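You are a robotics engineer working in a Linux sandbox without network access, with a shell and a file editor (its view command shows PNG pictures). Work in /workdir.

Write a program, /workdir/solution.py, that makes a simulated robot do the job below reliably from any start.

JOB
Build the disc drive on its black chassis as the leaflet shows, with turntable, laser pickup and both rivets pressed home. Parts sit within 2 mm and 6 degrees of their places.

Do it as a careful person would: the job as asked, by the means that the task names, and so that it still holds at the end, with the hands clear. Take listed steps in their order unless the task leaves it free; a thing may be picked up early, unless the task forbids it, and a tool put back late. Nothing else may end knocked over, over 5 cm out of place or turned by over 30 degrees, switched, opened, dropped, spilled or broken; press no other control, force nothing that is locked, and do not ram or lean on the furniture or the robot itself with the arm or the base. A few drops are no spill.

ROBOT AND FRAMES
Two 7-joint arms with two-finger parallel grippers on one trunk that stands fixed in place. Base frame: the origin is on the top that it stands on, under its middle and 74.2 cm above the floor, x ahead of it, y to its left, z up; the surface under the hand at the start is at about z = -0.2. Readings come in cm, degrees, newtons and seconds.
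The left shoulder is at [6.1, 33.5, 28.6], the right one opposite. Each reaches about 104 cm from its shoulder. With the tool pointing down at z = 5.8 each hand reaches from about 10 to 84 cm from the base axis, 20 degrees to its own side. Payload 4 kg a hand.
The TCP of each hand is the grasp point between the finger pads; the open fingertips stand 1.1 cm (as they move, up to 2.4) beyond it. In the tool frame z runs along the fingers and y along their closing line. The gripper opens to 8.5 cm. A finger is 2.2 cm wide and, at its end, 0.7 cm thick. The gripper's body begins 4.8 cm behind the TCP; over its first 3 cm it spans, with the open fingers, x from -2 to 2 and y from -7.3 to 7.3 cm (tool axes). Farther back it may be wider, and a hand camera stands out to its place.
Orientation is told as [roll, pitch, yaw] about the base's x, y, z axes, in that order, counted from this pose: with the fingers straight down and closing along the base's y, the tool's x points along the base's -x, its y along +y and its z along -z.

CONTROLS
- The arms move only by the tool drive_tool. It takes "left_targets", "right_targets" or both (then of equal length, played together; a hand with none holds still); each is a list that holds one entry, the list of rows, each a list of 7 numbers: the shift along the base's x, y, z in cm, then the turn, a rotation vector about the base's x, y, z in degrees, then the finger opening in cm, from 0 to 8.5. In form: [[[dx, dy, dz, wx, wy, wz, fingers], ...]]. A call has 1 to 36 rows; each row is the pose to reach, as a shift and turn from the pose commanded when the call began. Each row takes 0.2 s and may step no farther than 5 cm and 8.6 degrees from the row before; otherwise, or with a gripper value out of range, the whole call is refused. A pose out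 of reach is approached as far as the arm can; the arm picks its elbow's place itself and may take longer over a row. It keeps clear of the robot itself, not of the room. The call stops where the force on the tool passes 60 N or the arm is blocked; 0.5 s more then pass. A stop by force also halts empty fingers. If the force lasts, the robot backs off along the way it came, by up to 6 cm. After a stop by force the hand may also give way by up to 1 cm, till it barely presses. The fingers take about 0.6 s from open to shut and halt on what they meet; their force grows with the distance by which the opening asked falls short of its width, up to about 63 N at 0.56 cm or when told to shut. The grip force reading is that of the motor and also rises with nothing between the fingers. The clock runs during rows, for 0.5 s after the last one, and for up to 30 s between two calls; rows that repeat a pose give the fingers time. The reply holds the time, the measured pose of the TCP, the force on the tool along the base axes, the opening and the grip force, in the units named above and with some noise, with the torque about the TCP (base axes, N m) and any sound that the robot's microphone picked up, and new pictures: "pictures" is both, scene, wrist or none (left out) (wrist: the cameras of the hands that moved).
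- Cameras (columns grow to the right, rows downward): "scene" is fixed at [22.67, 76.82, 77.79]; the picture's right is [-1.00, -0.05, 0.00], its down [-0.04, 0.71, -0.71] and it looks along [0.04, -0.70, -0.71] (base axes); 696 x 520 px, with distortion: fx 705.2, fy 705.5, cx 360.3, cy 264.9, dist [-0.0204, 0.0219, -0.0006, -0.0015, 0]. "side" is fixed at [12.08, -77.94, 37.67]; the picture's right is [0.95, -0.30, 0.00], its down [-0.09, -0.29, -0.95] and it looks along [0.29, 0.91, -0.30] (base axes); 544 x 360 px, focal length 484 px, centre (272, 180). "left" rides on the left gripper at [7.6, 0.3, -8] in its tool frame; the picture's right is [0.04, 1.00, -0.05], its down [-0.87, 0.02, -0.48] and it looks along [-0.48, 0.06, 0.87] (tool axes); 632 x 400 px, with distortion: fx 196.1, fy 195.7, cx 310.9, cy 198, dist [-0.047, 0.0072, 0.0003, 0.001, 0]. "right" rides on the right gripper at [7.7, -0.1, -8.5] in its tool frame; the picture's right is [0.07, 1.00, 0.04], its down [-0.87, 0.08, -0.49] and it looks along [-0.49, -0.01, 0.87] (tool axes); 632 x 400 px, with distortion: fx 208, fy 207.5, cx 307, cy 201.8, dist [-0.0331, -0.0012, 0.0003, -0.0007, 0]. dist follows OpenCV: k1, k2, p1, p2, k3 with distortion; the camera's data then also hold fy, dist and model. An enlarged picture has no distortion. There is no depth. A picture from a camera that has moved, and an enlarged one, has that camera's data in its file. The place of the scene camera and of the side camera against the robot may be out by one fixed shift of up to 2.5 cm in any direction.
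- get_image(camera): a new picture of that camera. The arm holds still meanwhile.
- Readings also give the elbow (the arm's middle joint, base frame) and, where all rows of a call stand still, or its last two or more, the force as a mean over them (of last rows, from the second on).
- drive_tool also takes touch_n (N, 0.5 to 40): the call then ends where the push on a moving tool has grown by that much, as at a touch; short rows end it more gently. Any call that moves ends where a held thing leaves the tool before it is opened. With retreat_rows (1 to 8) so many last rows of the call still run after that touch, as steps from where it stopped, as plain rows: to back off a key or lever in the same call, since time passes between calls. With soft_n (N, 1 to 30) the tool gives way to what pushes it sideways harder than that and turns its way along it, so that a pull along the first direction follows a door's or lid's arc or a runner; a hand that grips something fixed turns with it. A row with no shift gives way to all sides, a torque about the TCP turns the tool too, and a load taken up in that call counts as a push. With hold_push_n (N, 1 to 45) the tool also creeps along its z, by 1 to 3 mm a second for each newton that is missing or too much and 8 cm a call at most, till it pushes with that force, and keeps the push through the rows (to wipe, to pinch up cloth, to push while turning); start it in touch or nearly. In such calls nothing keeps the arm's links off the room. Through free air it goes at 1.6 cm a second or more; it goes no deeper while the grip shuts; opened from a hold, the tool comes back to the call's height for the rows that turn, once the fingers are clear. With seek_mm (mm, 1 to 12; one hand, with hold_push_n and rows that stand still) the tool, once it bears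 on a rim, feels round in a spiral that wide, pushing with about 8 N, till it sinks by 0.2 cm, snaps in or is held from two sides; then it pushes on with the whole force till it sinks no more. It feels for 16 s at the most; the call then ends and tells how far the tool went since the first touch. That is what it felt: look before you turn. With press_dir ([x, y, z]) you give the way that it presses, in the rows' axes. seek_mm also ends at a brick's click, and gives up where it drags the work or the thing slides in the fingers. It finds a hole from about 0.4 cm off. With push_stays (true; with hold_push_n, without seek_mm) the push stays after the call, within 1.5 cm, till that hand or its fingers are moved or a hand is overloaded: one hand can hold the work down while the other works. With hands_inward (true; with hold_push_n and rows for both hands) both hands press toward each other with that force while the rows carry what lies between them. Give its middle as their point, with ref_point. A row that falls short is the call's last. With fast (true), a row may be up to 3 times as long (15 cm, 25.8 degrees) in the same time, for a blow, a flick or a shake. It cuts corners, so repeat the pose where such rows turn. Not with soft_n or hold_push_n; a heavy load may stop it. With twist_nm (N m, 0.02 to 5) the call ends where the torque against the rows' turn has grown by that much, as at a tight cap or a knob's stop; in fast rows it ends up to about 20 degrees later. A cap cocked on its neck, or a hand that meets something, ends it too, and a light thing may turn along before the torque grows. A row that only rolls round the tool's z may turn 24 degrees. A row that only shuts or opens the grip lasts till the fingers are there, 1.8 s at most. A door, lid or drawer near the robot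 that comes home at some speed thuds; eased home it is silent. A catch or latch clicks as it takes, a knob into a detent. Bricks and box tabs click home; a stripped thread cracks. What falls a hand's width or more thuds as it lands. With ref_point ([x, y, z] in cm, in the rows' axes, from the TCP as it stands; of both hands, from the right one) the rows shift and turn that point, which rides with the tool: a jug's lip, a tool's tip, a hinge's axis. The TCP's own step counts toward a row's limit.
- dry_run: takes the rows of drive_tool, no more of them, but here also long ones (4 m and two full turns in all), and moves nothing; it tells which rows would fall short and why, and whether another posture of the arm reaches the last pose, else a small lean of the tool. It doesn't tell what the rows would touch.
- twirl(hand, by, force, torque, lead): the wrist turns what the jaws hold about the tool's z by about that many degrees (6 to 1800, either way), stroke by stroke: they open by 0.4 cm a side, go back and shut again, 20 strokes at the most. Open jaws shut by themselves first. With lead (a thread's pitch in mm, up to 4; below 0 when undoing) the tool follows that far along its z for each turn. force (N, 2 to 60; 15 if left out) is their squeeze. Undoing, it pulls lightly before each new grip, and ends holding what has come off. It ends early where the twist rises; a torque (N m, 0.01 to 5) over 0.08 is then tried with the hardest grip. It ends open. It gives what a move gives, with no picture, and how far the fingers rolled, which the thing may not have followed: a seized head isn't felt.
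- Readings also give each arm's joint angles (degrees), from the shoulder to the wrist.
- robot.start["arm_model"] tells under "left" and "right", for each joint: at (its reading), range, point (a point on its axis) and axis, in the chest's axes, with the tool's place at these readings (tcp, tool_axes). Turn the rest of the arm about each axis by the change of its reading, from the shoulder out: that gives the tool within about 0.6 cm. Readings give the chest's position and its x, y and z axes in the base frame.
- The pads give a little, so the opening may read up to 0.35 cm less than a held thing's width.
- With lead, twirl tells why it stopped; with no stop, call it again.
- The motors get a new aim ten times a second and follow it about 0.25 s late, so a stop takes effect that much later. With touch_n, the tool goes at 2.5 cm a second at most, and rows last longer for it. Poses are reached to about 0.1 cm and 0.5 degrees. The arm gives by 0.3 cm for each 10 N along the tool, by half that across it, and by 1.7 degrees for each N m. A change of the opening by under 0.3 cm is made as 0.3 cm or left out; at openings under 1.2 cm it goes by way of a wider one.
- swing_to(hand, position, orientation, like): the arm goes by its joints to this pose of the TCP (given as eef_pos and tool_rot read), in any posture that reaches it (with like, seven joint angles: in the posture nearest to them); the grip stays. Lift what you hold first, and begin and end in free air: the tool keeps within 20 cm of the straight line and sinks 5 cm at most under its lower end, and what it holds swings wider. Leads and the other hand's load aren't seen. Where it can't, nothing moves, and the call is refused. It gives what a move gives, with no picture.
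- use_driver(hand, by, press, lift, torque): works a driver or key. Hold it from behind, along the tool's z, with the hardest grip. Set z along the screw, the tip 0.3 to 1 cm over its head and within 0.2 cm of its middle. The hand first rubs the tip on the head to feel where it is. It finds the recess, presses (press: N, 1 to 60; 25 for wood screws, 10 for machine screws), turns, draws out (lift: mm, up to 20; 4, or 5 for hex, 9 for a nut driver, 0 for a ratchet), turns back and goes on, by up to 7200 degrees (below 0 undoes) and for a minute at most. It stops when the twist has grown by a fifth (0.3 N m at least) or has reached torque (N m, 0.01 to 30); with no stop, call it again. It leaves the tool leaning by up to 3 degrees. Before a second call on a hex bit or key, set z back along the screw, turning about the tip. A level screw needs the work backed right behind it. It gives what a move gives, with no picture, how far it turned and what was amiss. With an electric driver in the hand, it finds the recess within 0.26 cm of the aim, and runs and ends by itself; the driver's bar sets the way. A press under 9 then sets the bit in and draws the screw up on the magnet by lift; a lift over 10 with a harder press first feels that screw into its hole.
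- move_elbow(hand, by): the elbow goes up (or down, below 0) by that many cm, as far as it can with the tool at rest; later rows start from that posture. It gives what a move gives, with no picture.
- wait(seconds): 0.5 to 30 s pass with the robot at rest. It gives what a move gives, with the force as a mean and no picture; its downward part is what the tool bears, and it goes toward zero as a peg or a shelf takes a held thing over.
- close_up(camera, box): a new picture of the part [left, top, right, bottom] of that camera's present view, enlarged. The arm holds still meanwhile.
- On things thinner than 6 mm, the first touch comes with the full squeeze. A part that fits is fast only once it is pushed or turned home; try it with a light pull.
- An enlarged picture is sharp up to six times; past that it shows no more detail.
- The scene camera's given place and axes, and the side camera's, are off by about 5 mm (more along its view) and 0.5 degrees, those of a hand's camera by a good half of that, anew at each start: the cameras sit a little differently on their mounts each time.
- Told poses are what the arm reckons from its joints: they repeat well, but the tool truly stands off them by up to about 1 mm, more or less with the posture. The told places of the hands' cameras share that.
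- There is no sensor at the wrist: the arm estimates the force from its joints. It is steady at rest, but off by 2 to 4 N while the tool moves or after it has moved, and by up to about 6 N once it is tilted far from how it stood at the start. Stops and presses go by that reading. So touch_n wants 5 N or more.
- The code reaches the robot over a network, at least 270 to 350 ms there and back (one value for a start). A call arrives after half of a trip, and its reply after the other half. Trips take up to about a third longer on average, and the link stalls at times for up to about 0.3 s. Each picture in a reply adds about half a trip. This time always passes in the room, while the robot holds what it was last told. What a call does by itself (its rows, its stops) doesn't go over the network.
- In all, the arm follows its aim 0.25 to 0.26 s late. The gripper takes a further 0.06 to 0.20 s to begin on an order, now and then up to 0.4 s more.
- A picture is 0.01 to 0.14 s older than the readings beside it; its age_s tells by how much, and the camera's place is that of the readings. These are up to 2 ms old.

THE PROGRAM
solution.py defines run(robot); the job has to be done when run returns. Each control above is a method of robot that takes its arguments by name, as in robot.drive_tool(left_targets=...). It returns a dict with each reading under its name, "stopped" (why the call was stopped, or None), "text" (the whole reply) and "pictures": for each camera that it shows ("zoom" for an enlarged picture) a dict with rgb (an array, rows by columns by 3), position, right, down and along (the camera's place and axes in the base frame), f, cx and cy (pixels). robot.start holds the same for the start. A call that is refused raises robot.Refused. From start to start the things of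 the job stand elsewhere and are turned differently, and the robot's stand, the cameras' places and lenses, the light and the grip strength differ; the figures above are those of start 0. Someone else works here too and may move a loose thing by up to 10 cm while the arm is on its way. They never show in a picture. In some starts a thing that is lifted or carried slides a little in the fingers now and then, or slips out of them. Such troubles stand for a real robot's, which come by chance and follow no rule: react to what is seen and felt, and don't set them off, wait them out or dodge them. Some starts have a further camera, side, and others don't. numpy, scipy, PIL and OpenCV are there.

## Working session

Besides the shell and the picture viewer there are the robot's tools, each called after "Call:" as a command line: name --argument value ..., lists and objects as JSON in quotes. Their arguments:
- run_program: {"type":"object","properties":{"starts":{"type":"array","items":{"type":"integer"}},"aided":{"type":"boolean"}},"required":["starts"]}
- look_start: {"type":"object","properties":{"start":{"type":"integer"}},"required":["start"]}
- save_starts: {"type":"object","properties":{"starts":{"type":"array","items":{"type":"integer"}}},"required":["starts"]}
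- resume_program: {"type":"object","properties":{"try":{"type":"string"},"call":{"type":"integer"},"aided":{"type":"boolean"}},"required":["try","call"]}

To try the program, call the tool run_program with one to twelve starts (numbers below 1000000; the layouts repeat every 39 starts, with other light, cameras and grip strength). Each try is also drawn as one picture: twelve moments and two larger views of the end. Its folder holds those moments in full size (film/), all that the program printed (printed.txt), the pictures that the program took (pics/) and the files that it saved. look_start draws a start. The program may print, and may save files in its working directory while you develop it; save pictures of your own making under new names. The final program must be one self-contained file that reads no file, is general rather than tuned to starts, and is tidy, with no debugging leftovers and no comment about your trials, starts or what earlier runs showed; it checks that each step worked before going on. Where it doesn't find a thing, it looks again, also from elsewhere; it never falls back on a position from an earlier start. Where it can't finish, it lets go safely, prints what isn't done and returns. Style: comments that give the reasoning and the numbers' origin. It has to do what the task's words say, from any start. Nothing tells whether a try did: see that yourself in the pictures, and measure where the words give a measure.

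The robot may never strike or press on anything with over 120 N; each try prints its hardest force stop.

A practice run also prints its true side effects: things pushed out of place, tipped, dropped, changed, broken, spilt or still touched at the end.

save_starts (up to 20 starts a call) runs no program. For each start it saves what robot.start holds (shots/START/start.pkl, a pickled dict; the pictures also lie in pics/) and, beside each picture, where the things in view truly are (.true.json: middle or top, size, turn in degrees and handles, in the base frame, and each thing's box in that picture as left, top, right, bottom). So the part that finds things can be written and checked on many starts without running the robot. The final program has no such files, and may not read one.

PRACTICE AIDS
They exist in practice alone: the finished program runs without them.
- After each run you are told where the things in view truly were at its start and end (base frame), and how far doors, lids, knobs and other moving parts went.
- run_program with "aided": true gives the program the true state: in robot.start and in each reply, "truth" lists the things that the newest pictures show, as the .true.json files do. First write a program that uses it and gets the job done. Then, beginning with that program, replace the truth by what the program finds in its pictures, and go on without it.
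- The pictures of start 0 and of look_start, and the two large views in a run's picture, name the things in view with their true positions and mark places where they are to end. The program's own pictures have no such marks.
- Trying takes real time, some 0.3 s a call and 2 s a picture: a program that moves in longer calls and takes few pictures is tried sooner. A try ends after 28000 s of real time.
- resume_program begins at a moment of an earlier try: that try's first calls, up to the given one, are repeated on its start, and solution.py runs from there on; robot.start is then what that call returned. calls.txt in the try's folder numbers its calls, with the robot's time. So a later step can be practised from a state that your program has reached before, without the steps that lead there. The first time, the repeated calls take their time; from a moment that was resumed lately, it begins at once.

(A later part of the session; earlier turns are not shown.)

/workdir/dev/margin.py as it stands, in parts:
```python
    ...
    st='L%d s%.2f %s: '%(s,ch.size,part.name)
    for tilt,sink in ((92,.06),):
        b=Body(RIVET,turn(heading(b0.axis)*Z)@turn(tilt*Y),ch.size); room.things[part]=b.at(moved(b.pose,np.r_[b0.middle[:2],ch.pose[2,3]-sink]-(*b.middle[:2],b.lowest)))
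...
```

```bash
cd /workdir && cat dev/src/70_survey.py dev/src/80_plan.py
```

```text
# ------------------------------------------------------------------------------------------------
# Finding the parts
# ------------------------------------------------------------------------------------------------

# Middles of the pictures that cover the board and its surroundings, in the chassis's frame.
TILES = [(-27, 8), (-27, -13), (-9, -13), (-9, 8), (9, 8), (9, -13), (27, -13), (27, 8)]
MORE_TILES = [(x, y) for x in (-36, -18, 0, 18, 36) for y in (12, -3, -20)]


def convincing(found, part, picture):
    """Whether a Fit shows this part: enough of its outline is there, round the right colour.
    Grey tells little, so a grey part has to show more edges, unless its coloured mark shows."""
    if found.rim < 0.42:
        return False
    body = found.body
    picture = picture.facing(body.middle, 1.5 * body.radius, COARSE if part.shape.toothed else 15)
    _, pixels, _, outer = picture.outline(body)
    if outer.sum() < 8:
        return False
    middle = picture.project(body.middle)
    inside, outside = (picture.colour(middle + k * (pixels[outer] - middle)) for k in (0.75, 1.3))
    marked = part.mark and passes_for(picture.colour(picture.project(body.world(part.mark[1])) + 2 * circle(8)), part.mark[0])
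    return (found.score > (12 if part.colour != 'grey' else 25 if marked else 45 * np.sqrt(part.shape.radius))
            and passes_for(inside, part.colour) and (part.colour != 'white' or inside.sum() > 1.1 * outside.sum()))


def stood(body, level, eye):
    """A body slid along the line of sight from eye till it stands on this level."""
    sight = eye - body.middle
    return body.at(moved(body.pose, sight * (level - body.lowest) / sight[2]))


class Survey:
    """Keeps track of where the loose parts lie."""

    def __init__(self, room):
        self.room = room
        self.loose = list(PARTS)
        self.lost_at = {}
        self.failed_from = []       # where the camera was when an inspection last failed
        self.size = room.things['chassis'].size

    def missing(self):
        return [part for part in self.loose if part not in self.room.things]

    def behind(self, picture, pixel):
        """Where a pixel's ray first meets a known thing, and that thing's name; None for the top."""
        points = picture.on_plane(pixel, np.outer(self.room.table + np.arange(10, -0.01, -0.1), Z))
        hits = [(np.argmax(inside), name) for name, body in self.room.things.items()
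                if (inside := body.distance(points, 0.1) < 0.05).any()]
        index, name = min(hits, key=lambda hit: hit[0], default=(-1, None))
        return points[index], name

    def unclaimed(self, part, body, eye):
        """Whether a body that was seen from eye is more than a second sight of a known thing."""
        points = body.middle + 0.7 * (body.world(body.shape.points[::5]) - body.middle)
        beyond = body.middle + 4 * unit(body.middle - eye)
        for name, other in self.room.things.items():
            if name in PARTS and (name.like(part) or name in self.loose) and other.hides(beyond[None], eye):
                return False
            if name != 'board' and (other.distance(points, 0.1) < 0).mean() > 0.3:
                return False
        return True

    def scan(self, point, radius, thorough=False):
        """Looks for the missing parts within radius of a point. A thorough look allows for parts that have
        fallen, on any face and onto the assembly, and enlarges the likeliest spot for a part that is faint."""
        picture = self.room.see(point, radius + 1.5)
        per_cm = picture.pixels_per_cm(point)
        finds, hints = [], collections.defaultdict(list)

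        def look_for(parts, foot, reach, picture=picture):
            for i, part in enumerate(parts):
                if not any(part.like(other) for other in parts[:i]):
                    found = recognise(picture, part.shape, self.size, foot, reach, thorough)
                    body = stood(found.body, foot[2], picture.eye)
                    if convincing(found, part, picture):
                        finds.append((found.score, part, body))
                    elif thorough and found.rim > 0.3 and self.unclaimed(part, body, picture.eye):
                        hints[part].append((found.match, picture.on_plane(picture.project(body.middle), foot)))

        look_for([part for part in self.missing() if part.shape.radius > 4], point, radius)
        for pixel in spots(picture, 0.6 * per_cm) + spots(picture, 1.5 * per_cm):
            foot, name = self.behind(picture, pixel)
            beside = any(body.hides(foot[None], picture.eye, 0.3) for body in picture.blockers)
            if norm(foot - point) > radius or name in ('leaflet', 'stands', *self.loose) or beside and not thorough:
                continue
            colour = picture.colour(pixel + 0.45 * per_cm * circle(16))
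            look_for([part for part in self.missing() if part.shape.radius < 4
                      and (part.colour == 'grey' or passes_for(colour, part.colour))], foot, 1.2)
        for part, places in hints.items():
            foot = max(places, key=lambda place: place[0])[1]
            dbg('hint', part.name, foot)
            look_for([part], foot, 1.2, self.room.see(foot, part.shape.radius + 3))
        # A hub can pass for a small part, so the fit that explains more takes a place first.
        for _, kind, body in sorted(finds, key=lambda find: -find[0]):
            part = next((part for part in self.missing() if part.like(kind)), None)
            if part and self.unclaimed(part, body, picture.eye):
                self.room.things[part] = body

    def sweep(self, points, radius, thorough=False, wanted=PARTS):
        """Scans round one point after another till none of the wanted parts is missing."""
        for point in points:
            if not set(wanted) & set(self.missing()):
                return
            try:
                if not self.room.in_view(point, 3.2 * radius):
                    self.room.view_from(point, 3.2 * radius)
            except Trouble:
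                continue
            self.scan(point, radius, thorough)

    def on_board(self, tiles):
        return [apply(self.room.things['board'].pose, (x, y, 0)) for x, y in tiles]

    def take_stock(self):
        """Finds all loose parts afresh."""
        for part in self.loose:
            self.room.things.pop(part, None)
        way = 1 if self.room.arm.side == 'left' else -1
        self.sweep(self.on_board(TILES[::way]), 14)
        self.sweep(self.on_board(MORE_TILES[::-way]), 12, thorough=True)

    def search(self, part):
        """Finds a part that has fallen or been moved, and its neighbours: first near where it last was,
        then everywhere."""
        if part in self.lost_at:
            foot = np.r_[self.lost_at[part][:2], self.room.things['board'].pose[2, 3]]
            for radius in 7, 13:
                self.sweep([foot], radius, True, self.lost_at)
            self.sweep(foot + np.c_[6 * circle(4), [0] * 4], 8, True, self.lost_at)
        if part in self.missing():
            self.take_stock()
        if part in self.missing():
            raise Trouble('the %s is nowhere to be seen' % part.name)

    def choose(self, part, point):
        """Of two loose parts that are alike, makes the one nearer to a point this part: it may be in the way."""
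        things = self.room.things
        if part in things:
            twin = min((other for other in self.loose if other.like(part) and other in things),
                       key=lambda other: norm(things[other].middle - point))
            things[part], things[twin] = things[twin], things[part]

    def neighbours(self, part, point):
        """The other loose parts within 4 of a point, the nearest first."""
        gaps = {other: body.distance(point[None])[0] for other, body in self.room.things.items() if other in self.loose}
        return sorted((other for other in gaps if other is not part and gaps[other] < 4), key=gaps.get)

    def lose(self, part, point):
        """Forgets where a part is; and those near it, which it or the fingers may have shifted."""
        for other in [part] + self.neighbours(part, point):
            self.room.things.pop(other, None)
            self.lost_at[other] = point

    def grounded(self, pictures, body, part):
        """Sets a body on the surface that it nearly lies on, and flat if it nearly is, or if nothing
        could prop it up. Pictures tell distance and tilt least well, and this takes that doubt out."""
        room, points = self.room, body.world(body.shape.points)
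        board = room.things['board']
        over_board = np.mean(board.distance(points * (1, 1, 0) + room.table * Z) < 0.01)
        level = board.pose[2, 3] if over_board > 0.5 else room.table
        if (abs(room.things['chassis'].local(body.middle)[:2]) < (10.5, 6.5)).all():
            level += self.size * FLOOR
        propped = 0 < over_board < 0.75 or room.space(points, part).min() < 0.2
        flat = angle(body.axis, body.levelled().axis) < (13 / body.radius if propped else 15) and abs(body.lowest - level) < 0.6
        if flat:
            body = body.levelled()
        elif propped:
            level = min(level, room.table, key=lambda level: abs(level - body.lowest))
        if body.lowest > room.table and abs(body.lowest - level) > (0.25 if propped and not flat else 0.7):
            return body
        tilt = 0.02 if flat else 1
        return fit(pictures, stood(body, level, pictures[0].eye), (0.3, 0.3, 0.002, tilt, tilt, 3), 0.12).body

    def inspect(self, part):
        """Measures how a part lies, from close by and from two sides."""
        room = self.room
        if part in self.missing():
            self.search(part)
        body, pictures = room.things[part], []
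        freedom = (0.7, 0.7, 0.7, *[20 / body.radius] * 3)
        while len(pictures) < 2:
            room.view_from(body.middle, 19 + body.radius, unlike=[picture.eye for picture in pictures] or self.failed_from)
            picture = room.see(body.middle, body.radius + 2.5, part)
            if pictures:
                found = triangulate(pictures[0], picture, body, freedom)
            else:
                foot = picture.on_plane(picture.project(body.middle), body.lowest * Z)
                found = best_of([home_in([picture], body, freedom),
                                 recognise(picture, part.shape, self.size, foot, 2, part in self.lost_at)])
            pictures.append(picture)
            dbg('inspect', found.match, found.rim, found.score)
            if not (convincing(found, part, picture) if len(pictures) == 1 else found.match > 0.4):
                show(picture, found.body)
                self.failed_from = [picture.eye for picture in pictures]
                self.lose(part, body.middle)
                raise Trouble("the %s isn't where it was" % part.name)
            body = found.body
        self.failed_from = []
        room.things[part] = self.grounded(pictures, body, part)
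        return room.things[part]


# ------------------------------------------------------------------------------------------------
# Choosing a grip. Costs are on one rough scale, on which leaning the tool by 30 degrees costs 1.
# ------------------------------------------------------------------------------------------------

# Where a part may be let go: its poses and their costs, how far above them it may be released, from
# what height it is lowered, and how far the tool, and its camera's line of sight, may lean for that.
Goals = collections.namedtuple('Goals', 'poses costs lifts hover leans')
# Where the tool takes or leaves a part, and how far the fingers may open there.
Stance = collections.namedtuple('Stance', 'pose opening lift')
Plan = collections.namedtuple('Plan', 'cost arm width pick place')
FLATTEST = 81, 90   # at these leans of the tool and of the line of sight, wrist and camera come down to the top
LIFT = 2.5          # how far a part is raised before it is carried off


def alike(body):
    """The poses in which a body looks as it does; a round one by steps, from that with a level y axis."""
    shape, middle = body.shape, shift(body.size * np.mean(body.shape.bounds, 0))
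    turns = [np.eye(4)] + [middle @ turn(180 * (Y if shape.round else Z)) @ inv(middle)] * shape.twofold
    if shape.round:
        turns = [turn((heading(body.pose[2, :2]) + spin) * Z) @ T for T in turns for spin in range(0, 360, 15)]
    return body.pose @ np.array(turns)


def seat_goals(part, seat, choosy):
    """A part that is half way onto its pin drops, or can be pressed, the rest of the way.

    Only a rivet, which can't be stood up first, is put in by a hand that leans far. While one can be
    choosy, its camera stays on the high side: a low one tells badly how far off the part is and how it tilts.
    """
    poses, entry, leans = alike(seat), seat.size * part.entry, (32, 46)
    if part.shape is RIVET:     # it hovers high enough for its hole to show
        leans = (FLATTEST[0], leans[1]) if choosy else FLATTEST
        return Goals(poses, np.zeros(len(poses)), entry * 0.14 * np.arange(5), entry + 1.5, leans)
    return Goals(poses, np.zeros(len(poses)), entry * 0.14 * np.arange(4), entry + 1, leans)


def awkwardness(room, body):
    """What it would cost the arms to come at a resting body, leaning by up to 25 degrees toward its top."""
    tool = shift(body.middle + 4 * Z) @ turn((heading(body.axis) + 180) * Z) @ DOWN
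    tool = moved(tool, turned=swing(Z, Z + 0.47 * body.axis))[None]
    return sum(min(posture_costs(arm, tool)[0], 5) + 5 * (room.clearances(hand_balls(0, arm.mount), tool).min() < 0)
               for arm in room.arms)


def resting_tilts(shape):
    """The tilts at which a part may be set down, with their costs. It should come out nearer to upright.
    But a rivet can't stand on its point, and a damper falls on its side from a tilt of over 47."""
    if shape is RIVET:
        return {tilt: ((abs(tilt) - 90) / 20) ** 2 for tilt in (-120, -90, -60, 60, 90, 120)}
    if shape is DAMPER:
        return {tilt + end: (tilt / 16) ** 2 for tilt in (-30, 0, 30, 90) for end in (0, 180)}
    return {tilt: (tilt / 16) ** 2 for tilt in range(-150, 181, 30)}


def resting_goals(room, part, body):
    """Open spots on either half of the board, for a part that can't go to its seat in one grip."""
    poses, costs = [], []
    axes = (Y,) if part.shape.round else (X, Y)
    for side in (-1, 1):
        grid = room.things['board'].world([(side * x, y, 0) for x in range(14, 25) for y in range(-11, 8)])
        space = room.space(grid, part)
        spot = grid[np.argmax(np.minimum(space, body.radius + 6) - 0.01 * norm(grid - grid.mean(0)))]
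        if space.max() < body.radius + 0.5:
            continue
        for yaw, (tilt, cost), axis in itertools.product(range(0, 360, 30), resting_tilts(part.shape).items(), axes):
            lying = body.at(turn(yaw * Z) @ turn(tilt * axis))
            poses.append(moved(lying.pose, spot - (*lying.middle[:2], lying.lowest)))
            costs.append(cost + awkwardness(room, body.at(poses[-1])))
    return Goals(np.reshape(poses, (-1, 4, 4)), np.array(costs), (0, 0.3, 0.7), 1.7, FLATTEST)


def grips(hold, size, pitch):
    """Tool poses in a part's frame that take a hold, pitched about the closing line: (cost, pose).
    The less of the hold's length lies well on the pads, the more it costs."""
    frame = moved(hold.frame, (size - 1) * hold.frame[:3, 3]) @ turn(pitch * Y) @ DOWN
    line = np.outer(np.linspace(-0.48, 0.48, 25) * size * hold.length, hold.frame[:3, 2] @ frame[:3, :3])
    found = []
    for aside, depth in itertools.product(np.linspace(-0.84, 0.84, 9), np.arange(0.1, 1.35, 0.1)):
        contact = size * hold.length * np.mean((abs(line[:, 0] + aside) < PAD_WIDTH / 2 - 0.08) & (line[:, 2] < depth - 0.12))
        if contact > 0.28:
            found.append((hold.cost + 2 / contact + abs(aside) + 0.1 / depth,
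                          frame @ shift((-aside, 0, depth - fingertip(size * hold.width)))))
    return found


def posture_costs(arm, tools, leans=FLATTEST):
    """The cost of a leaning tool, of a camera that looks at the fingertips more flatly than the 37 degrees
    of an upright one, and of nearing a joint's stop; at each pose and on the way up from it."""
    lean = angle(tools[:, :3, 2], -Z)
    glance = angle(tools[:, :3, :3] @ (fingertip(0) * Z - arm.mount[:3, 3]), -Z)
    slack = np.minimum(arm.slack(tools), arm.slack(shift(6 * Z) @ tools))
    costs = (lean / 30) ** 2 + (np.maximum(glance - 37, 0) / 25) ** 2 + 0.2 * np.maximum(15 - slack, 0)
    return np.where((lean < leans[0]) & (glance < leans[1]) & (slack > 2), costs, np.inf)


def stances(room, arm, part, width, tools, costs, lifts=(0,)):
    """Adds the cost of a tight spot to that of each tool pose, and gives each its Stance. To gain
    room the fingers may open less, or stay higher."""
    shut = hand_balls(width, arm.mount)

    def tightness(todo, spare, lift):
        balls = np.r_[hand_balls(width + spare, arm.mount), shut[shut[:, 2] > fingertip(width) - 0.5]]
        gaps = room.clearances(balls, shift(lift * Z) @ tools[todo], part, far=0.3).min(1)
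        return np.where(gaps > 0.06, 60 * (0.3 - gaps) ** 2, np.inf)

    totals, chosen = np.full(len(tools), np.inf), {}
    free = np.flatnonzero(costs < np.inf)
    free = free[tightness(free, 0.5, max(lifts)) < np.inf]
    for extra, spare, lift in sorted((6 * lift + 3 * (1 - spare), spare, lift) for spare in (1, 0.5) for lift in lifts):
        todo = free[costs[free] + extra < np.minimum(totals[free], totals.min(initial=np.inf) + 1)]
        if len(todo):
            for i, total in zip(todo, costs[todo] + extra + tightness(todo, spare, lift)):
                if total < totals[i]:
                    totals[i], chosen[i] = total, Stance(tools[i], width + spare, lift)
    return totals, chosen


def poised(tool):
    """The pose from which the fingers come down on a part: above it, and along the pads' faces."""
    closing = tool[:3, 1]
    return moved(tool, 2.2 * unit(Z - closing * closing[2]))


def reachable(room, part, tool, balls):
    """Whether the fingers have a clear way down to a pose, and haven't been stopped on one much like it."""
    way_down = np.linspace(poised(tool), tool, 12)
    return room.clearances(balls, way_down, part, far=0.3).min() > 0.04 and not any(
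        norm(snag[:3, 3] - tool[:3, 3]) < 2 and (abs(np.diag(snag.T @ tool)[:3]) > np.cos(np.radians(14))).all()
        for snag in room.snags)


def plan_move(room, part, goals, whim=0.0):
    """The cheapest Plan to take a part from where it lies to one of the goals in one grip, or None.

    Grips are tried in the order of what they cost at least. whim shakes up that order after a failure.
    """
    body, choices, dice = room.things[part], [], np.random.default_rng()
    lying = alike(body)
    handicap = {arm: 1.5 * (arm is not room.arm) + 4 * arm.doubt + 3 * whim * dice.random() for arm in room.arms}
    # Few grips fit both between a lying rivet and the board and between its head and the bridge.
    pitches = range(0, 181, 6) if part.shape is RIVET else range(0 if part.shape.round else -165, 181, 15)
    for hold, pitch in itertools.product(part.holds, pitches):
        family = grips(hold, body.size, pitch)
        for arm, flip in itertools.product(room.arms, (np.eye(4), turn(180 * Z)) if family else ()):
            picks, places = lying @ family[0][1] @ flip, goals.poses @ family[0][1] @ flip
            pairs = ((posture_costs(arm, picks) + 0.2 * arm.effort(picks) + whim * dice.random(len(picks)))[:, None]
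                     + posture_costs(arm, places, goals.leans) + goals.costs + 0.4 * arm.effort(places, picks[:, None]) + handicap[arm])
            least = pairs.min(initial=np.inf)
            choices += [(least + cost, cost, pairs, arm, body.size * hold.width, grip @ flip) for cost, grip in family]
    best = Plan(np.inf, *[None] * 4)
    for least, cost, pairs, arm, width, grip in sorted(choices, key=lambda choice: choice[0]):
        if least >= best.cost - 0.7:
            break
        balls = hand_balls(width + 0.4, arm.mount)
        if (body.distance(apply(body.pose @ grip, balls[:, :3])) - balls[:, 3]).min() < 0.12:
            continue
        costs = np.where(pairs + cost < best.cost, pairs + cost, np.inf)
        totals, picks = stances(room, arm, part, width, lying @ grip, costs.min(1))
        i = totals.argmin()
        if totals[i] >= best.cost or not reachable(room, part, picks[i].pose, hand_balls(picks[i].opening, arm.mount)):
            continue
        totals, places = stances(room, arm, part, width, goals.poses @ grip, costs[i] - costs[i].min() + totals[i], goals.lifts)
        j = totals.argmin()
        if totals[j] >= best.cost:
            continue
        # A way that is barred for one grip is barred for its whole family, which shares pairs.
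        if room.route(arm, arm.command, poised(picks[i].pose), hand_balls(picks[i].opening, arm.mount)) is None:
            pairs[i] = np.inf
        elif room.route(arm, moved(picks[i].pose, LIFT * Z), moved(places[j].pose, goals.hover * Z),
                        np.r_[balls, skin(body.at(inv(grip)))], part) is None:
            pairs[i, j] = np.inf
        else:
            best = Plan(totals[j], arm, width, picks[i], places[j])
    return best if best.arm else None


def plan_nudge(room, part):
    """A level push that takes a hemmed-in part out into the open: (arm, opening, start, end), or None.
    The inside of one finger pushes; where there is room, the other keeps the part from rolling on."""
    body, choices = room.things[part], []
    for way, stroke in itertools.product(np.pad(circle(24), ((0, 0), (0, 1))), (2, 4, 6, 9)):
        path = np.array([shift(far * way) for far in np.arange(0, stroke + 0.1, 0.5)])
        gaps = room.clearances(skin(body), shift(0.3 * Z) @ path, part).min(1)
        before, after = room.space(body.middle + np.outer((0, stroke), way), part) - body.radius
        if gaps.min() < min(gaps[0], 0) - 0.15 or after < min(before + 0.5, 2):
            continue
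        extent = (body.world(body.shape.points) - body.middle) @ way
        openings = min(np.ptp(extent) + 0.7, WIDEST), WIDEST
        for arm, opening, aside, yaw in itertools.product(room.arms, openings, (0, -0.45, 0.45, -0.9, 0.9), (-90, 90)):
            place = np.r_[body.middle[:2], body.lowest + 0.3 + fingertip(opening)] + (extent.min() - 0.3 + opening / 2) * way
            tools = path @ shift(place) @ turn((heading(way) + yaw) * Z) @ DOWN @ shift(aside * X)
            cost = 0.2 * stroke - 2 * min(after, 3) + 2 * abs(aside) + 0.3 * opening + posture_costs(arm, tools[[0, -1]]).sum()
            choices.append((cost, arm, opening, tools))
    for cost, arm, opening, tools in sorted(choices, key=lambda choice: choice[0]):
        balls = hand_balls(opening, arm.mount)
        if (cost < np.inf and room.clearances(balls, tools, part, far=0.3).min() > 0.08
                and reachable(room, part, tools[0], balls)
                and room.route(arm, arm.command, poised(tools[0]), balls) is not None):
            return arm, opening, tools[0], tools[-1]
    return None


def plan_release(room, part, width, goals):
    """The best Stance in which to leave the part that the hand at work holds, or None."""
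    arm = room.arm
    tools = goals.poses @ inv(arm.held.pose)
    costs = posture_costs(arm, tools) + goals.costs + arm.effort(tools)
    totals, places = stances(room, arm, part, width, tools, costs, goals.lifts)
    return places[totals.argmin()] if places else None
```

```bash
cd /workdir && cat dev/src/90_job.py
```

```text
# ------------------------------------------------------------------------------------------------
# The job
# ------------------------------------------------------------------------------------------------

TOUCH = 7                       # the force reading is off by up to 4 N on the move
PRESSES = 12, 22, 32, 39, 45    # push fits take up to about 36 N; 45 is the most that the arm holds
FAILURES = 14                   # how often a part may go wrong before the job is given up
WELL_SEEN = 130                 # the score of a chassis of which about a seventh shows
# How a part may have moved between the pads, along the closing line as y: as they shut on it; and
# since then not at all, by sliding up or down, or also by turning.
ON_GRIPPING = (0.08, 0.15, 0.04, 0.1, 0.1, 0.5), (0.2, 0.2, 0.08, 1, 4, 0.5)
ON_THE_WAY = (0.003, 0.003, 0.003, 0.03, 0.03, 0.1), (0.003, 0.003, 0.5, 0.03, 0.03, 0.1), (0.1, 0.05, 0.2, 1.5, 6, 0.5)


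class Job:
    def __init__(self, room):
        self.room, self.survey = room, Survey(room)
        self.chassis = room.things['chassis']       # as it was last seen well
        self.size = self.chassis.size
        self.picked = None                          # the part that was last taken up

    # Seats

    def seat(self, part):
        return Body(part.shape, self.room.things['chassis'].pose @ shift(self.size * np.array(part.seat)), self.size)

    def seat_for(self, part, body):
        """The body in its seat, turned no more than it needs to be."""
        seat = self.seat(part)
        if not part.shape.round:
            return body.at(min(alike(seat), key=lambda pose: norm(change(body.pose, pose)[3:])))
        end = np.sign(body.axis[2]) if part.shape.twofold else 1
        upright = body.at(moved(body.pose, turned=swing(body.axis, end * Z)))
        return body.at(moved(upright.pose, seat.middle - upright.middle))

    def off_seat(self, part, body):
        """How far a body is beside its seat, above it and turned from it."""
        goal = self.seat_for(part, body)
        off = body.middle - goal.middle
        return norm(off[:2]), off[2], norm(change(goal.pose, body.pose)[3:])

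    def on_pin(self, part, body):
        """Whether a part needs no more than a press. For a rivet it will do to stand in its hole's mouth."""
        aside, above, turned = self.off_seat(part, body)
        highest = (1.05 if part.shape is RIVET else 0.8) * self.size * part.entry
        return aside < 0.25 and turned < 12 and -0.35 < above < highest

    # Looking

    def find_assembly(self):
        """The chassis stands loose on the board, so a part that has caught in it may have dragged it along."""
        room, known = self.room, self.chassis
        room.view_from(known.middle, 30)
        picture = room.arm.look(known.middle, known.radius)
        view = picture.facing(known.middle, known.radius + 5, 9, Z)
        _, slid = max((slide(view, known.at(moved(known.pose, turned=yaw * Z)), 5) for yaw in range(-15, 16)),
                      key=lambda entry: entry[0])
        found = best_of(fit([picture], body, (0.3, 0.3, 0.1, 0.1, 0.1, 1)) for body in (known, slid))
        dbg('assembly', found.match, found.score, change(known.pose, found.body.pose))
        show(picture, found.body)
        if found.score > WELL_SEEN:
            room.things['chassis'] = self.chassis = found.body
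            room.things.update({part: self.seat_for(part, body) for part, body in room.things.items()
                                if part in PARTS and part not in self.survey.loose})

    def sight_seat(self, part):
        """Measures the seat with the same camera from the same pose as the held part, so their errors
        cancel. A hand that leans over with a rivet hides most of the chassis, but sees the hole itself."""
        room = self.room
        load = [room.arm.load] if room.arm.held else []
        picture = room.see(self.seat(part).middle, 9, 'chassis')
        picture.blockers += load
        found = fit([picture], self.chassis, (0.3, 0.3, 0.1, 0.1, 0.1, 1), 0.25)
        dbg('chassis', found.match, found.score, change(self.chassis.pose, found.body.pose))
        show(picture, found.body)
        if found.score > WELL_SEEN:
            self.chassis = found.body
        room.things['chassis'] = self.chassis
        if load and part.shape is RIVET:
            hole = Body(RIVET_HOLE, self.seat(part).pose, self.size)
            picture = room.arm.look(hole.middle, 2)
            picture.blockers, sight = load, unit(picture.eye - hole.middle)
            found = fit([picture], slide(picture, hole, 0.25, sight)[1], (0.1, 0.1, *[0.001] * 4), 0.1,
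                        axes=turn(swing(Z, sight))[:3, :3])
            dbg('hole', found.match, found.score, found.body.middle - hole.middle, angle(sight, Z))
            show(picture, found.body)
            if found.match > 0.6 and angle(sight, Z) < 70:
                room.things['chassis'] = self.chassis.at(moved(self.chassis.pose, found.body.middle - hole.middle))

    def in_hand(self, part, freedoms, gain=1.2):
        """Measures how the part sits in the fingers. Each wider freedom has to fit better by this gain."""
        arm = self.room.arm
        picture = self.room.see_part(part, arm.load)
        axes = turn((heading(arm.pose[:3, 1]) - 90) * Z)[:3, :3]
        fits = [refit(picture, arm.load, freedom, (0, -0.45, 0.45, 0.9) if freedom[2] > 0.1 else (0,), axes)
                for freedom in freedoms]
        [dbg('in hand', found.match, found.rim, found.score, change(arm.load.pose, found.body.pose)) for found in fits]
        best = max(fits, key=lambda found: found.match / gain ** fits.index(found))
        show(picture, best.body)
        if best.match < 0.25:
            raise Trouble("the %s doesn't show between the fingers" % part.name)
        arm.held = best.body.at(inv(arm.pose) @ best.body.pose)

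    def behold(self, part):
        """Measures how a part sits on its pin, from where the hand is, or else from better places."""
        room, eyes = self.room, []
        goal = self.seat_for(part, room.things[part])
        for _ in range(3):
            if eyes:
                room.view_from(goal.middle, 16 + goal.radius, unlike=eyes + [goal.middle + Z])
            picture = room.see_part(part, goal)
            eyes.append(picture.eye)
            found = refit(picture, goal, (0.01, 0.01, 0.5, 3, 3, 1), np.arange(0, 0.8 * part.entry, 0.4))
            dbg('behold', found.match, found.rim, found.score, change(goal.pose, found.body.pose))
            show(picture, found.body)
            if found.match > 0.42 and self.on_pin(part, found.body):
                room.things[part] = found.body
                return
        self.survey.lose(part, goal.middle)
        raise Trouble("the %s didn't stay in its seat" % part.name)

    # Handling

    def come_down(self, part, goal):
        arm = self.room.arm
        touched = arm.straight(goal, 0.3, touch_n=TOUCH)
        if not arm.near(goal, 0.2 if touched else 0.3, 2):
            self.room.snags.append(goal)
            if touched:
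                self.survey.lose(part, self.room.things[part].middle)
            raise Trouble("the fingers didn't get down to the %s" % part.name)

    def take_hold(self, part, plan):
        """0.4 less than its width holds a rigid part with 15 to 40 N. A damper gets only a few newtons:
        squeezed by a tenth, its hole is narrower than its pin. Fingers that shut farther than the part
        is wide have got no more than its brink, so it lies lower than it seemed to."""
        room, arm = self.room, plan.arm
        for squeeze in (0.08, 0.12, 0.17, 0.3) if part.soft else (0.4, 0.5, 0.7):
            arm.fingers(plan.width - squeeze)
            dbg('gripped', plan.width, arm.width, arm.grip)
            if arm.grip > 1.3 and (part.soft or arm.width > plan.width - 0.3 * squeeze):
                if arm.grip < 12 and not part.soft:     # the jaws' play has used up the squeeze
                    arm.fingers(arm.opening - 0.35)
                return
            arm.fingers(plan.pick.opening)
            if not part.soft:
                height = arm.pose[2, 3]
                if arm.straight(moved(arm.command, -0.25 * Z), 0.06, touch_n=TOUCH):
                    arm.straight(moved(arm.command, 0.1 * Z))
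                room.things[part] = room.things[part].at(moved(room.things[part].pose, (arm.pose[2, 3] - height) * Z))
        raise Trouble('the fingers missed the %s' % part.name)

    def pick(self, part, plan):
        room, arm, body = self.room, plan.arm, self.room.things[part]
        arm.fingers(plan.pick.opening)
        room.travel(arm, poised(plan.pick.pose))
        picture = room.see_part(part, body)
        freedom = (0.13, 0.13, 0.06, 0.1, 0.1, 1)
        found = fit([picture], body, freedom)
        if found.match < 0.45:      # the two arms may disagree by more than a fit reaches
            found = best_of([found, fit([picture], slide(picture, body, 0.7)[1], freedom)])
        dbg('before grip', found.match, found.rim, found.score, change(body.pose, found.body.pose))
        show(picture, found.body)
        if found.match < 0.3:
            self.survey.lose(part, body.middle)
            raise Trouble("the %s isn't where it was" % part.name)
        if found.score > 20:    # else too little of it shows to improve on what is known
            room.things[part] = found.body
        goal = room.things[part].pose @ inv(body.pose) @ plan.pick.pose
        if not arm.near(poised(goal), 0.2 * (plan.pick.opening - plan.width), 1):
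            arm.settle(poised(goal), 0.1)
        self.come_down(part, goal)
        self.take_hold(part, plan)
        self.picked, arm.held = part, body.at(inv(arm.pose) @ room.things.pop(part).pose)
        room.snags.clear()
        self.in_hand(part, ON_GRIPPING)
        if arm.straight(moved(arm.pose, LIFT * Z), 1):
            raise Trouble("the %s didn't come up with the fingers" % part.name)

    def let_go(self, part, opening):
        arm = self.room.arm
        self.room.things[part], arm.held = arm.load, None
        arm.fingers(opening)
        arm.straight(moved(arm.pose, 3.5 * Z), 1.2)

    def set_down(self, part, goals, place):
        room, arm = self.room, self.room.arm
        room.travel(arm, moved(place.pose, goals.hover * Z))
        arm.straight(moved(place.pose, place.lift * Z), 0.2, touch_n=TOUCH)
        self.let_go(part, place.opening)
        self.survey.lost_at[part] = room.things[part].middle

    def nudge(self, part, arm, opening, start, end):
        room = self.room
        dbg('nudge', arm.side, opening, change(start, end))
        arm.fingers(opening)
        room.travel(arm, poised(start))
        self.come_down(part, start)
        arm.straight(end, 0.4, touch_n=TOUCH)
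        self.survey.lose(part, room.things[part].middle + change(start, arm.pose)[:3])
        arm.straight(moved(arm.pose, 3.5 * Z - 0.3 * unit(change(start, end)[:3])), 1.2)

    def lower(self, part, goal, lift, sway):
        """Lowers the held part onto its pin, till lift above the tool's goal; tells whether it went on.

        The fits are closer than the arm is true, and a part sticks on its chamfer rather than slide down
        it. So over the first 0.6 the tool may sway by 0.15, along the petals of a flower.
        """
        arm, entry = self.room.arm, self.size * part.entry
        unloaded = arm.force[2]
        if sway:
            t = np.linspace(0, 1, 36)
            path = np.c_[0.15 * np.sin(8 * np.pi * t)[:, None] * circle(36), np.maximum(entry + 0.1 - 0.7 * t, lift)]
            arm.drive([moved(goal, step) for step in path], touch_n=TOUCH)
            dbg('swayed', change(goal, arm.pose))
            self.in_hand(part, ON_THE_WAY, gain=1.05)   # it may give way in the fingers before the arm feels it
            dbg('half', *self.off_seat(part, arm.load))
            if not self.on_pin(part, arm.load):
                return False
        # A rivet springs out again unless it is pushed past a first catch, 0.5 deep, of a third of its full force.
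        most = 2 * TOUCH if part.shape is RIVET else TOUCH
        target = moved(goal, lift * Z)
        for _ in range(4):      # the arm gives way to a tight fit, so what is left is asked for again
            touched = arm.straight(target, 0.15, touch_n=most)
            above = arm.pose[2, 3] - goal[2, 3]
            target = moved(arm.command, (lift - above) * Z)
            dbg('asked', above, arm.force[2] - unloaded)
            if touched or above < lift + 0.12 or arm.force[2] - unloaded > most + 2:
                break
        dbg('down', change(goal, arm.pose), 'entry', entry, 'lift', lift)
        return above < max(entry - 0.33, lift + 0.12)

    def ease(self, unloaded):
        """Takes the push off the held part, since a light one that is let go under load springs away.
        It falls by about 25 N to the cm."""
        arm = self.room.arm
        for _ in range(3):
            push = arm.force[2] - unloaded
            dbg('load', push)
            if push < 3.5:
                return
            arm.straight(moved(arm.command, push / 25 * Z), 0.15)

    def clear_catch(self, part):
        """A weak grip may slide on a rivet before that passes its first catch, which would then throw it out.
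        It stands safely, ready to be pressed, if it is let go just above the catch, 0.15 deep in the hole."""
        arm, entry = self.room.arm, self.size * part.entry
        self.in_hand(part, ON_THE_WAY[:2])
        dbg('catch', *self.off_seat(part, arm.load))
        for _ in range(4):
            depth = entry - self.off_seat(part, arm.load)[1]
            if not 0.2 < depth < 0.47:
                return
            arm.straight(moved(arm.command, (depth - 0.12) * Z), 0.1)
            dbg('raised', *self.off_seat(part, arm.load))

    def feel_in(self, part):
        """Lets the held part feel round for its way in; tells whether it found it."""
        arm = self.room.arm
        arm.drive([arm.command] * 2, hold_push_n=10, seek_mm=3, press_dir=[0, 0, -1])
        self.in_hand(part, ON_THE_WAY)
        dbg('sought', *self.off_seat(part, arm.load))
        return self.off_seat(part, arm.load)[1] < self.size * part.entry - 0.3

    def insert(self, part, goals, place):
        """Lines the part up over its seat by sight and lowers it. If it comes to bear on the pin or the
        rim it is lined up afresh, and at last made to feel for the way in."""
        room, arm, entry = self.room, self.room.arm, self.size * part.entry
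        room.travel(arm, moved(place.pose, goals.hover * Z))
        for attempt in range(3):
            self.in_hand(part, ON_THE_WAY, gain=1 if attempt else 1.2)
            self.sight_seat(part)
            goal = self.seat_for(part, arm.load).pose @ inv(arm.held.pose)
            if norm(change(place.pose, goal)[3:]) > 12:
                raise Trouble('the %s has turned in the fingers' % part.name)
            arm.settle(moved(goal, (entry + 0.3) * Z), 0.05)
            unloaded = arm.force[2]
            # A part that was pushed up in the fingers doesn't take them deeper than was planned.
            lift = min(place.lift + max(place.pose[2, 3] - goal[2, 3] - 0.1, 0), 0.42 * entry)
            sway = attempt or part.shape in (RIVET, DAMPER)
            if self.lower(part, goal, lift, sway) or attempt == 2 and not part.soft and self.feel_in(part):
                self.ease(unloaded)
                if part.shape is RIVET:
                    self.clear_catch(part)
                return self.let_go(part, place.opening)
            if not arm.holding:
                raise Trouble('the %s slipped out' % part.name)
            arm.straight(moved(goal, goals.hover * Z), 0.6)
        raise Trouble("the %s doesn't go in" % part.name)

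    def press(self, part, forces):
        """Presses the part down with the fingertips, harder each time till it snaps home.
        Tells how far above its seat it then feels."""
        room, seat = self.room, self.seat(part)
        height, gap = self.size * np.array(part.face)
        top = moved(seat.pose, (height + fingertip(gap)) * Z)
        tools = np.array([top @ turn(yaw * Z) @ DOWN for yaw in range(0, 360, 15 if part.shape.round else 180)])
        arm = room.arm
        gaps = room.clearances(hand_balls(gap, arm.mount), tools, part, far=0.5).min(1)
        tool = tools[np.argmin(posture_costs(arm, tools) + arm.effort(tools) - 20 * gaps)]
        arm.fingers(gap)
        hover = (self.size * part.entry + 0.5) * Z
        room.travel(arm, moved(tool, hover))
        self.sight_seat(part)
        tool = moved(tool, self.seat(part).middle - seat.middle)
        arm.settle(moved(tool, hover), 0.08)
        # Under load the arm also bends away from its shoulder, and drags the part askew with 0.3 of the
        # force. A push that leans as much toward the shoulder comes out straight.
        way, snaps = -unit(Z + 0.3 * unit((tool[:3, 3] - arm.shoulder) * (1, 1, 0))), arm.snaps
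        arm.straight(moved(tool, -0.2 * Z), 0.15, touch_n=TOUCH)
        dbg('touched', change(tool, arm.pose))
        for force in forces:
            arm.drive([arm.command] * 4, hold_push_n=force, press_dir=way.tolist())
            if arm.snaps > snaps:
                break
        dbg('pressed', change(tool, arm.pose), force)
        felt = arm.pose[2, 3] - tool[2, 3]
        arm.straight(moved(arm.command, -(0.06 * force + 0.3) * way), 1)    # as far as the arm gave way
        arm.straight(moved(arm.command, 3 * Z), 1.2)
        return felt

    # Steps

    def snaps(self):
        return sum(arm.snaps for arm in self.room.arms)

    def clear_away(self, part, whim):
        """Puts a part down in the open, or else pushes it out of its corner; tells whether there was a way."""
        room = self.room
        goals = resting_goals(room, part, room.things[part])
        if plan := plan_move(room, part, goals, whim):
            dbg('plan', False, plan.cost, plan.arm.side, angle(plan.pick.pose[:3, 2], -Z), angle(plan.place.pose[:3, 2], -Z), plan.place.lift)
            self.pick(part, plan)
            self.set_down(part, goals, plan.place)
        elif plan := plan_nudge(room, part):
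            self.nudge(part, *plan)
        return bool(plan)

    def bring(self, part, whim):
        """Gets a part onto its pin. One that can't go there in one grip is first got into the open; if the
        fingers can't get at it at all, a neighbour has to make way."""
        room, survey = self.room, self.survey
        survey.choose(part, self.seat(part).middle)
        for moves in range(5):
            body = survey.inspect(part)
            dbg('lies', body.middle, angle(body.axis, Z), body.lowest - room.table)
            if self.on_pin(part, body):
                return
            goals = seat_goals(part, self.seat(part), choosy=moves < 2)
            if plan := plan_move(room, part, goals, whim):
                dbg('plan', True, plan.cost, plan.arm.side, angle(plan.pick.pose[:3, 2], -Z), angle(plan.place.pose[:3, 2], -Z), plan.place.lift)
                self.pick(part, plan)
                self.insert(part, goals, plan.place)
                return self.behold(part)
            if not (self.clear_away(part, whim) or any(survey.inspect(other) and self.clear_away(other, whim)
                                                       for other in survey.neighbours(part, body.middle))):
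                room.snags.clear()
                raise Trouble("the fingers can't get at the %s" % part.name)
        raise Trouble("the %s doesn't come to lie handily" % part.name)

    def send_home(self, part, snaps):
        """Takes a part that is on its pin all the way down. A push fit is home once it has been heard to
        snap; snaps is the count from before the part was touched. A sound between two calls isn't told,
        so a fit is also home if it twice feels to be down under more force than any fit takes."""
        things = self.room.things
        if part.push_fit:
            for _ in range(2):
                above = self.press(part, PRESSES[:2] if self.snaps() > snaps else PRESSES)
                self.behold(part)
                if self.snaps() > snaps:
                    break
                if above > 0.3:
                    raise Trouble("the %s hasn't snapped home" % part.name)
            else:
                print('The %s feels to be home, but no snap was heard.' % part.name)
        else:
            _, above, turned = self.off_seat(part, things[part])
            if (above > 0.2 or turned > 5) and self.press(part, PRESSES[:1]) > 0.2:
                raise Trouble("the %s doesn't go all the way down" % part.name)
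        things[part] = self.seat_for(part, things[part])
        if part.shape is BRIDGE:    # a hand that brings a rivet may see more of it than of the chassis
            things['chassis'] = self.chassis = Body(CHASSIS.joined(things.pop(part).shape, part.seat), self.chassis.pose, self.size)

    def recover(self):
        """Frees the hand after trouble: what it still holds is set down, what it lost is noted as lost."""
        room, arm, part = self.room, self.room.arm, self.picked
        if arm.held and arm.holding:
            arm.straight(moved(arm.pose, 3 * Z), 1)
            goals = resting_goals(room, part, arm.held)
            place = plan_release(room, part, arm.width + 0.2, goals)
            try:
                if place and arm.holding:
                    return self.set_down(part, goals, place)
            except Trouble:
                pass
        if arm.held:
            if arm.holding:
                arm.straight(moved(arm.pose, (room.table - arm.load.lowest) * Z), 0.4, touch_n=TOUCH)
            self.survey.lose(part, arm.load.middle)
            arm.held = None
        arm.fingers(arm.width + 0.5)
        if room.clearances(room.bulk(arm), arm.pose[None]).min() < 2:
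            arm.straight(moved(arm.pose, 3 * Z), 1.5)

    def install(self, part):
        snaps = self.snaps()
        for failures in range(FAILURES):
            dbg('==', part.name, failures)
            try:
                if failures:
                    self.find_assembly()
                if failures % 3 == 2:       # something else may have been moved into the way
                    self.room.park()
                    self.survey.take_stock()
                self.bring(part, whim=min(failures, 2))
                self.send_home(part, snaps)
                return self.survey.loose.remove(part)
            except (Trouble, self.room.arm.robot.Refused) as trouble:
                print('Trying again: %s.' % trouble)
                dbg('TROUBLE', trouble)
                self.recover()
        raise Trouble("the %s couldn't be fitted" % part.name)


def run(robot):
    room = Room(robot)
    loose = PARTS
    try:
        set_up(room)
        job = Job(room)
        loose = job.survey.loose
        job.survey.take_stock()
        for part in PARTS:
            job.install(part)
    except (Trouble, robot.Refused) as trouble:
        print('Stopped: %s.' % trouble)
    try:
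        room.park()
    except (Trouble, robot.Refused) as trouble:
        print('Not parked: %s.' % trouble)
    print('Not done: %s.' % ', '.join(part.name for part in loose) if loose else 'The drive is built.')
```

```bash
cd /workdir && sed -i 's/for tilt,sink in ((92,.06),):/for tilt,sink in ((92,0),(90,0),(88,0),(94,0)):/' dev/margin.py && export OMP_NUM_THREADS=1 && (timeout 550 python3 dev/margin.py 11 3 23 27 35 > /tmp/m11.txt 2>&1 &) ; sleep 3; cd /workdir; OMP_NUM_THREADS=1 timeout 550 python3 dev/margin.py 12 3 23 27 35 > /tmp/m12.txt 2>&1; sleep 10; cat /tmp/m11.txt /tmp/m12.txt
```

```text
L3 s1.00 rear rivet: (92,0.00) l c25 14/78/0.73 | (90,0.00) l c24 12/78/0.73 | (88,0.00) l c22 16/72/0.73 | (94,0.00) l c25 16/78/0.73 | 
L23 s0.95 rear rivet: (92,0.00) l c30 20/72/0.69 | (90,0.00) r c28 24/66/0.69 | (88,0.00) l c25 16/72/0.69 | LOOSE (94,0.00) NONE | 
L27 s0.94 rear rivet: (92,0.00) r c21 14/78/0.69 | (90,0.00) r c21 12/78/0.69 | (88,0.00) r c20 10/78/0.69 | (94,0.00) r c22 16/78/0.69 | 
L35 s0.96 rear rivet: (92,0.00) r c22 14/78/0.70 | (90,0.00) r c21 12/78/0.70 | (88,0.00) r c20 10/78/0.70 | (94,0.00) r c23 16/78/0.70 | 
L3 s1.00 front rivet: (92,0.00) l c28 26/66/0.73 | (90,0.00) l c27 24/66/0.73 | (88,0.00) l c26 22/66/0.73 | (94,0.00) l c29 28/66/0.73 | 
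L23 s0.95 front rivet: (92,0.00) l c23 14/78/0.69 | (90,0.00) l c22 12/78/0.69 | (88,0.00) l c20 10/78/0.52 | (94,0.00) l c24 16/78/0.69 | 
L27 s0.94 front rivet: (92,0.00) r c28 20/72/0.69 | (90,0.00) r c27 18/72/0.69 | (88,0.00) r c23 16/72/0.69 | LOOSE (94,0.00) NONE | 
L35 s0.96 front rivet: (92,0.00) r c27 20/72/0.70 | (90,0.00) r c26 18/72/0.70 | (88,0.00) r c22 16/72/0.70 | (94,0.00) r c28 22/72/0.70 | 
```

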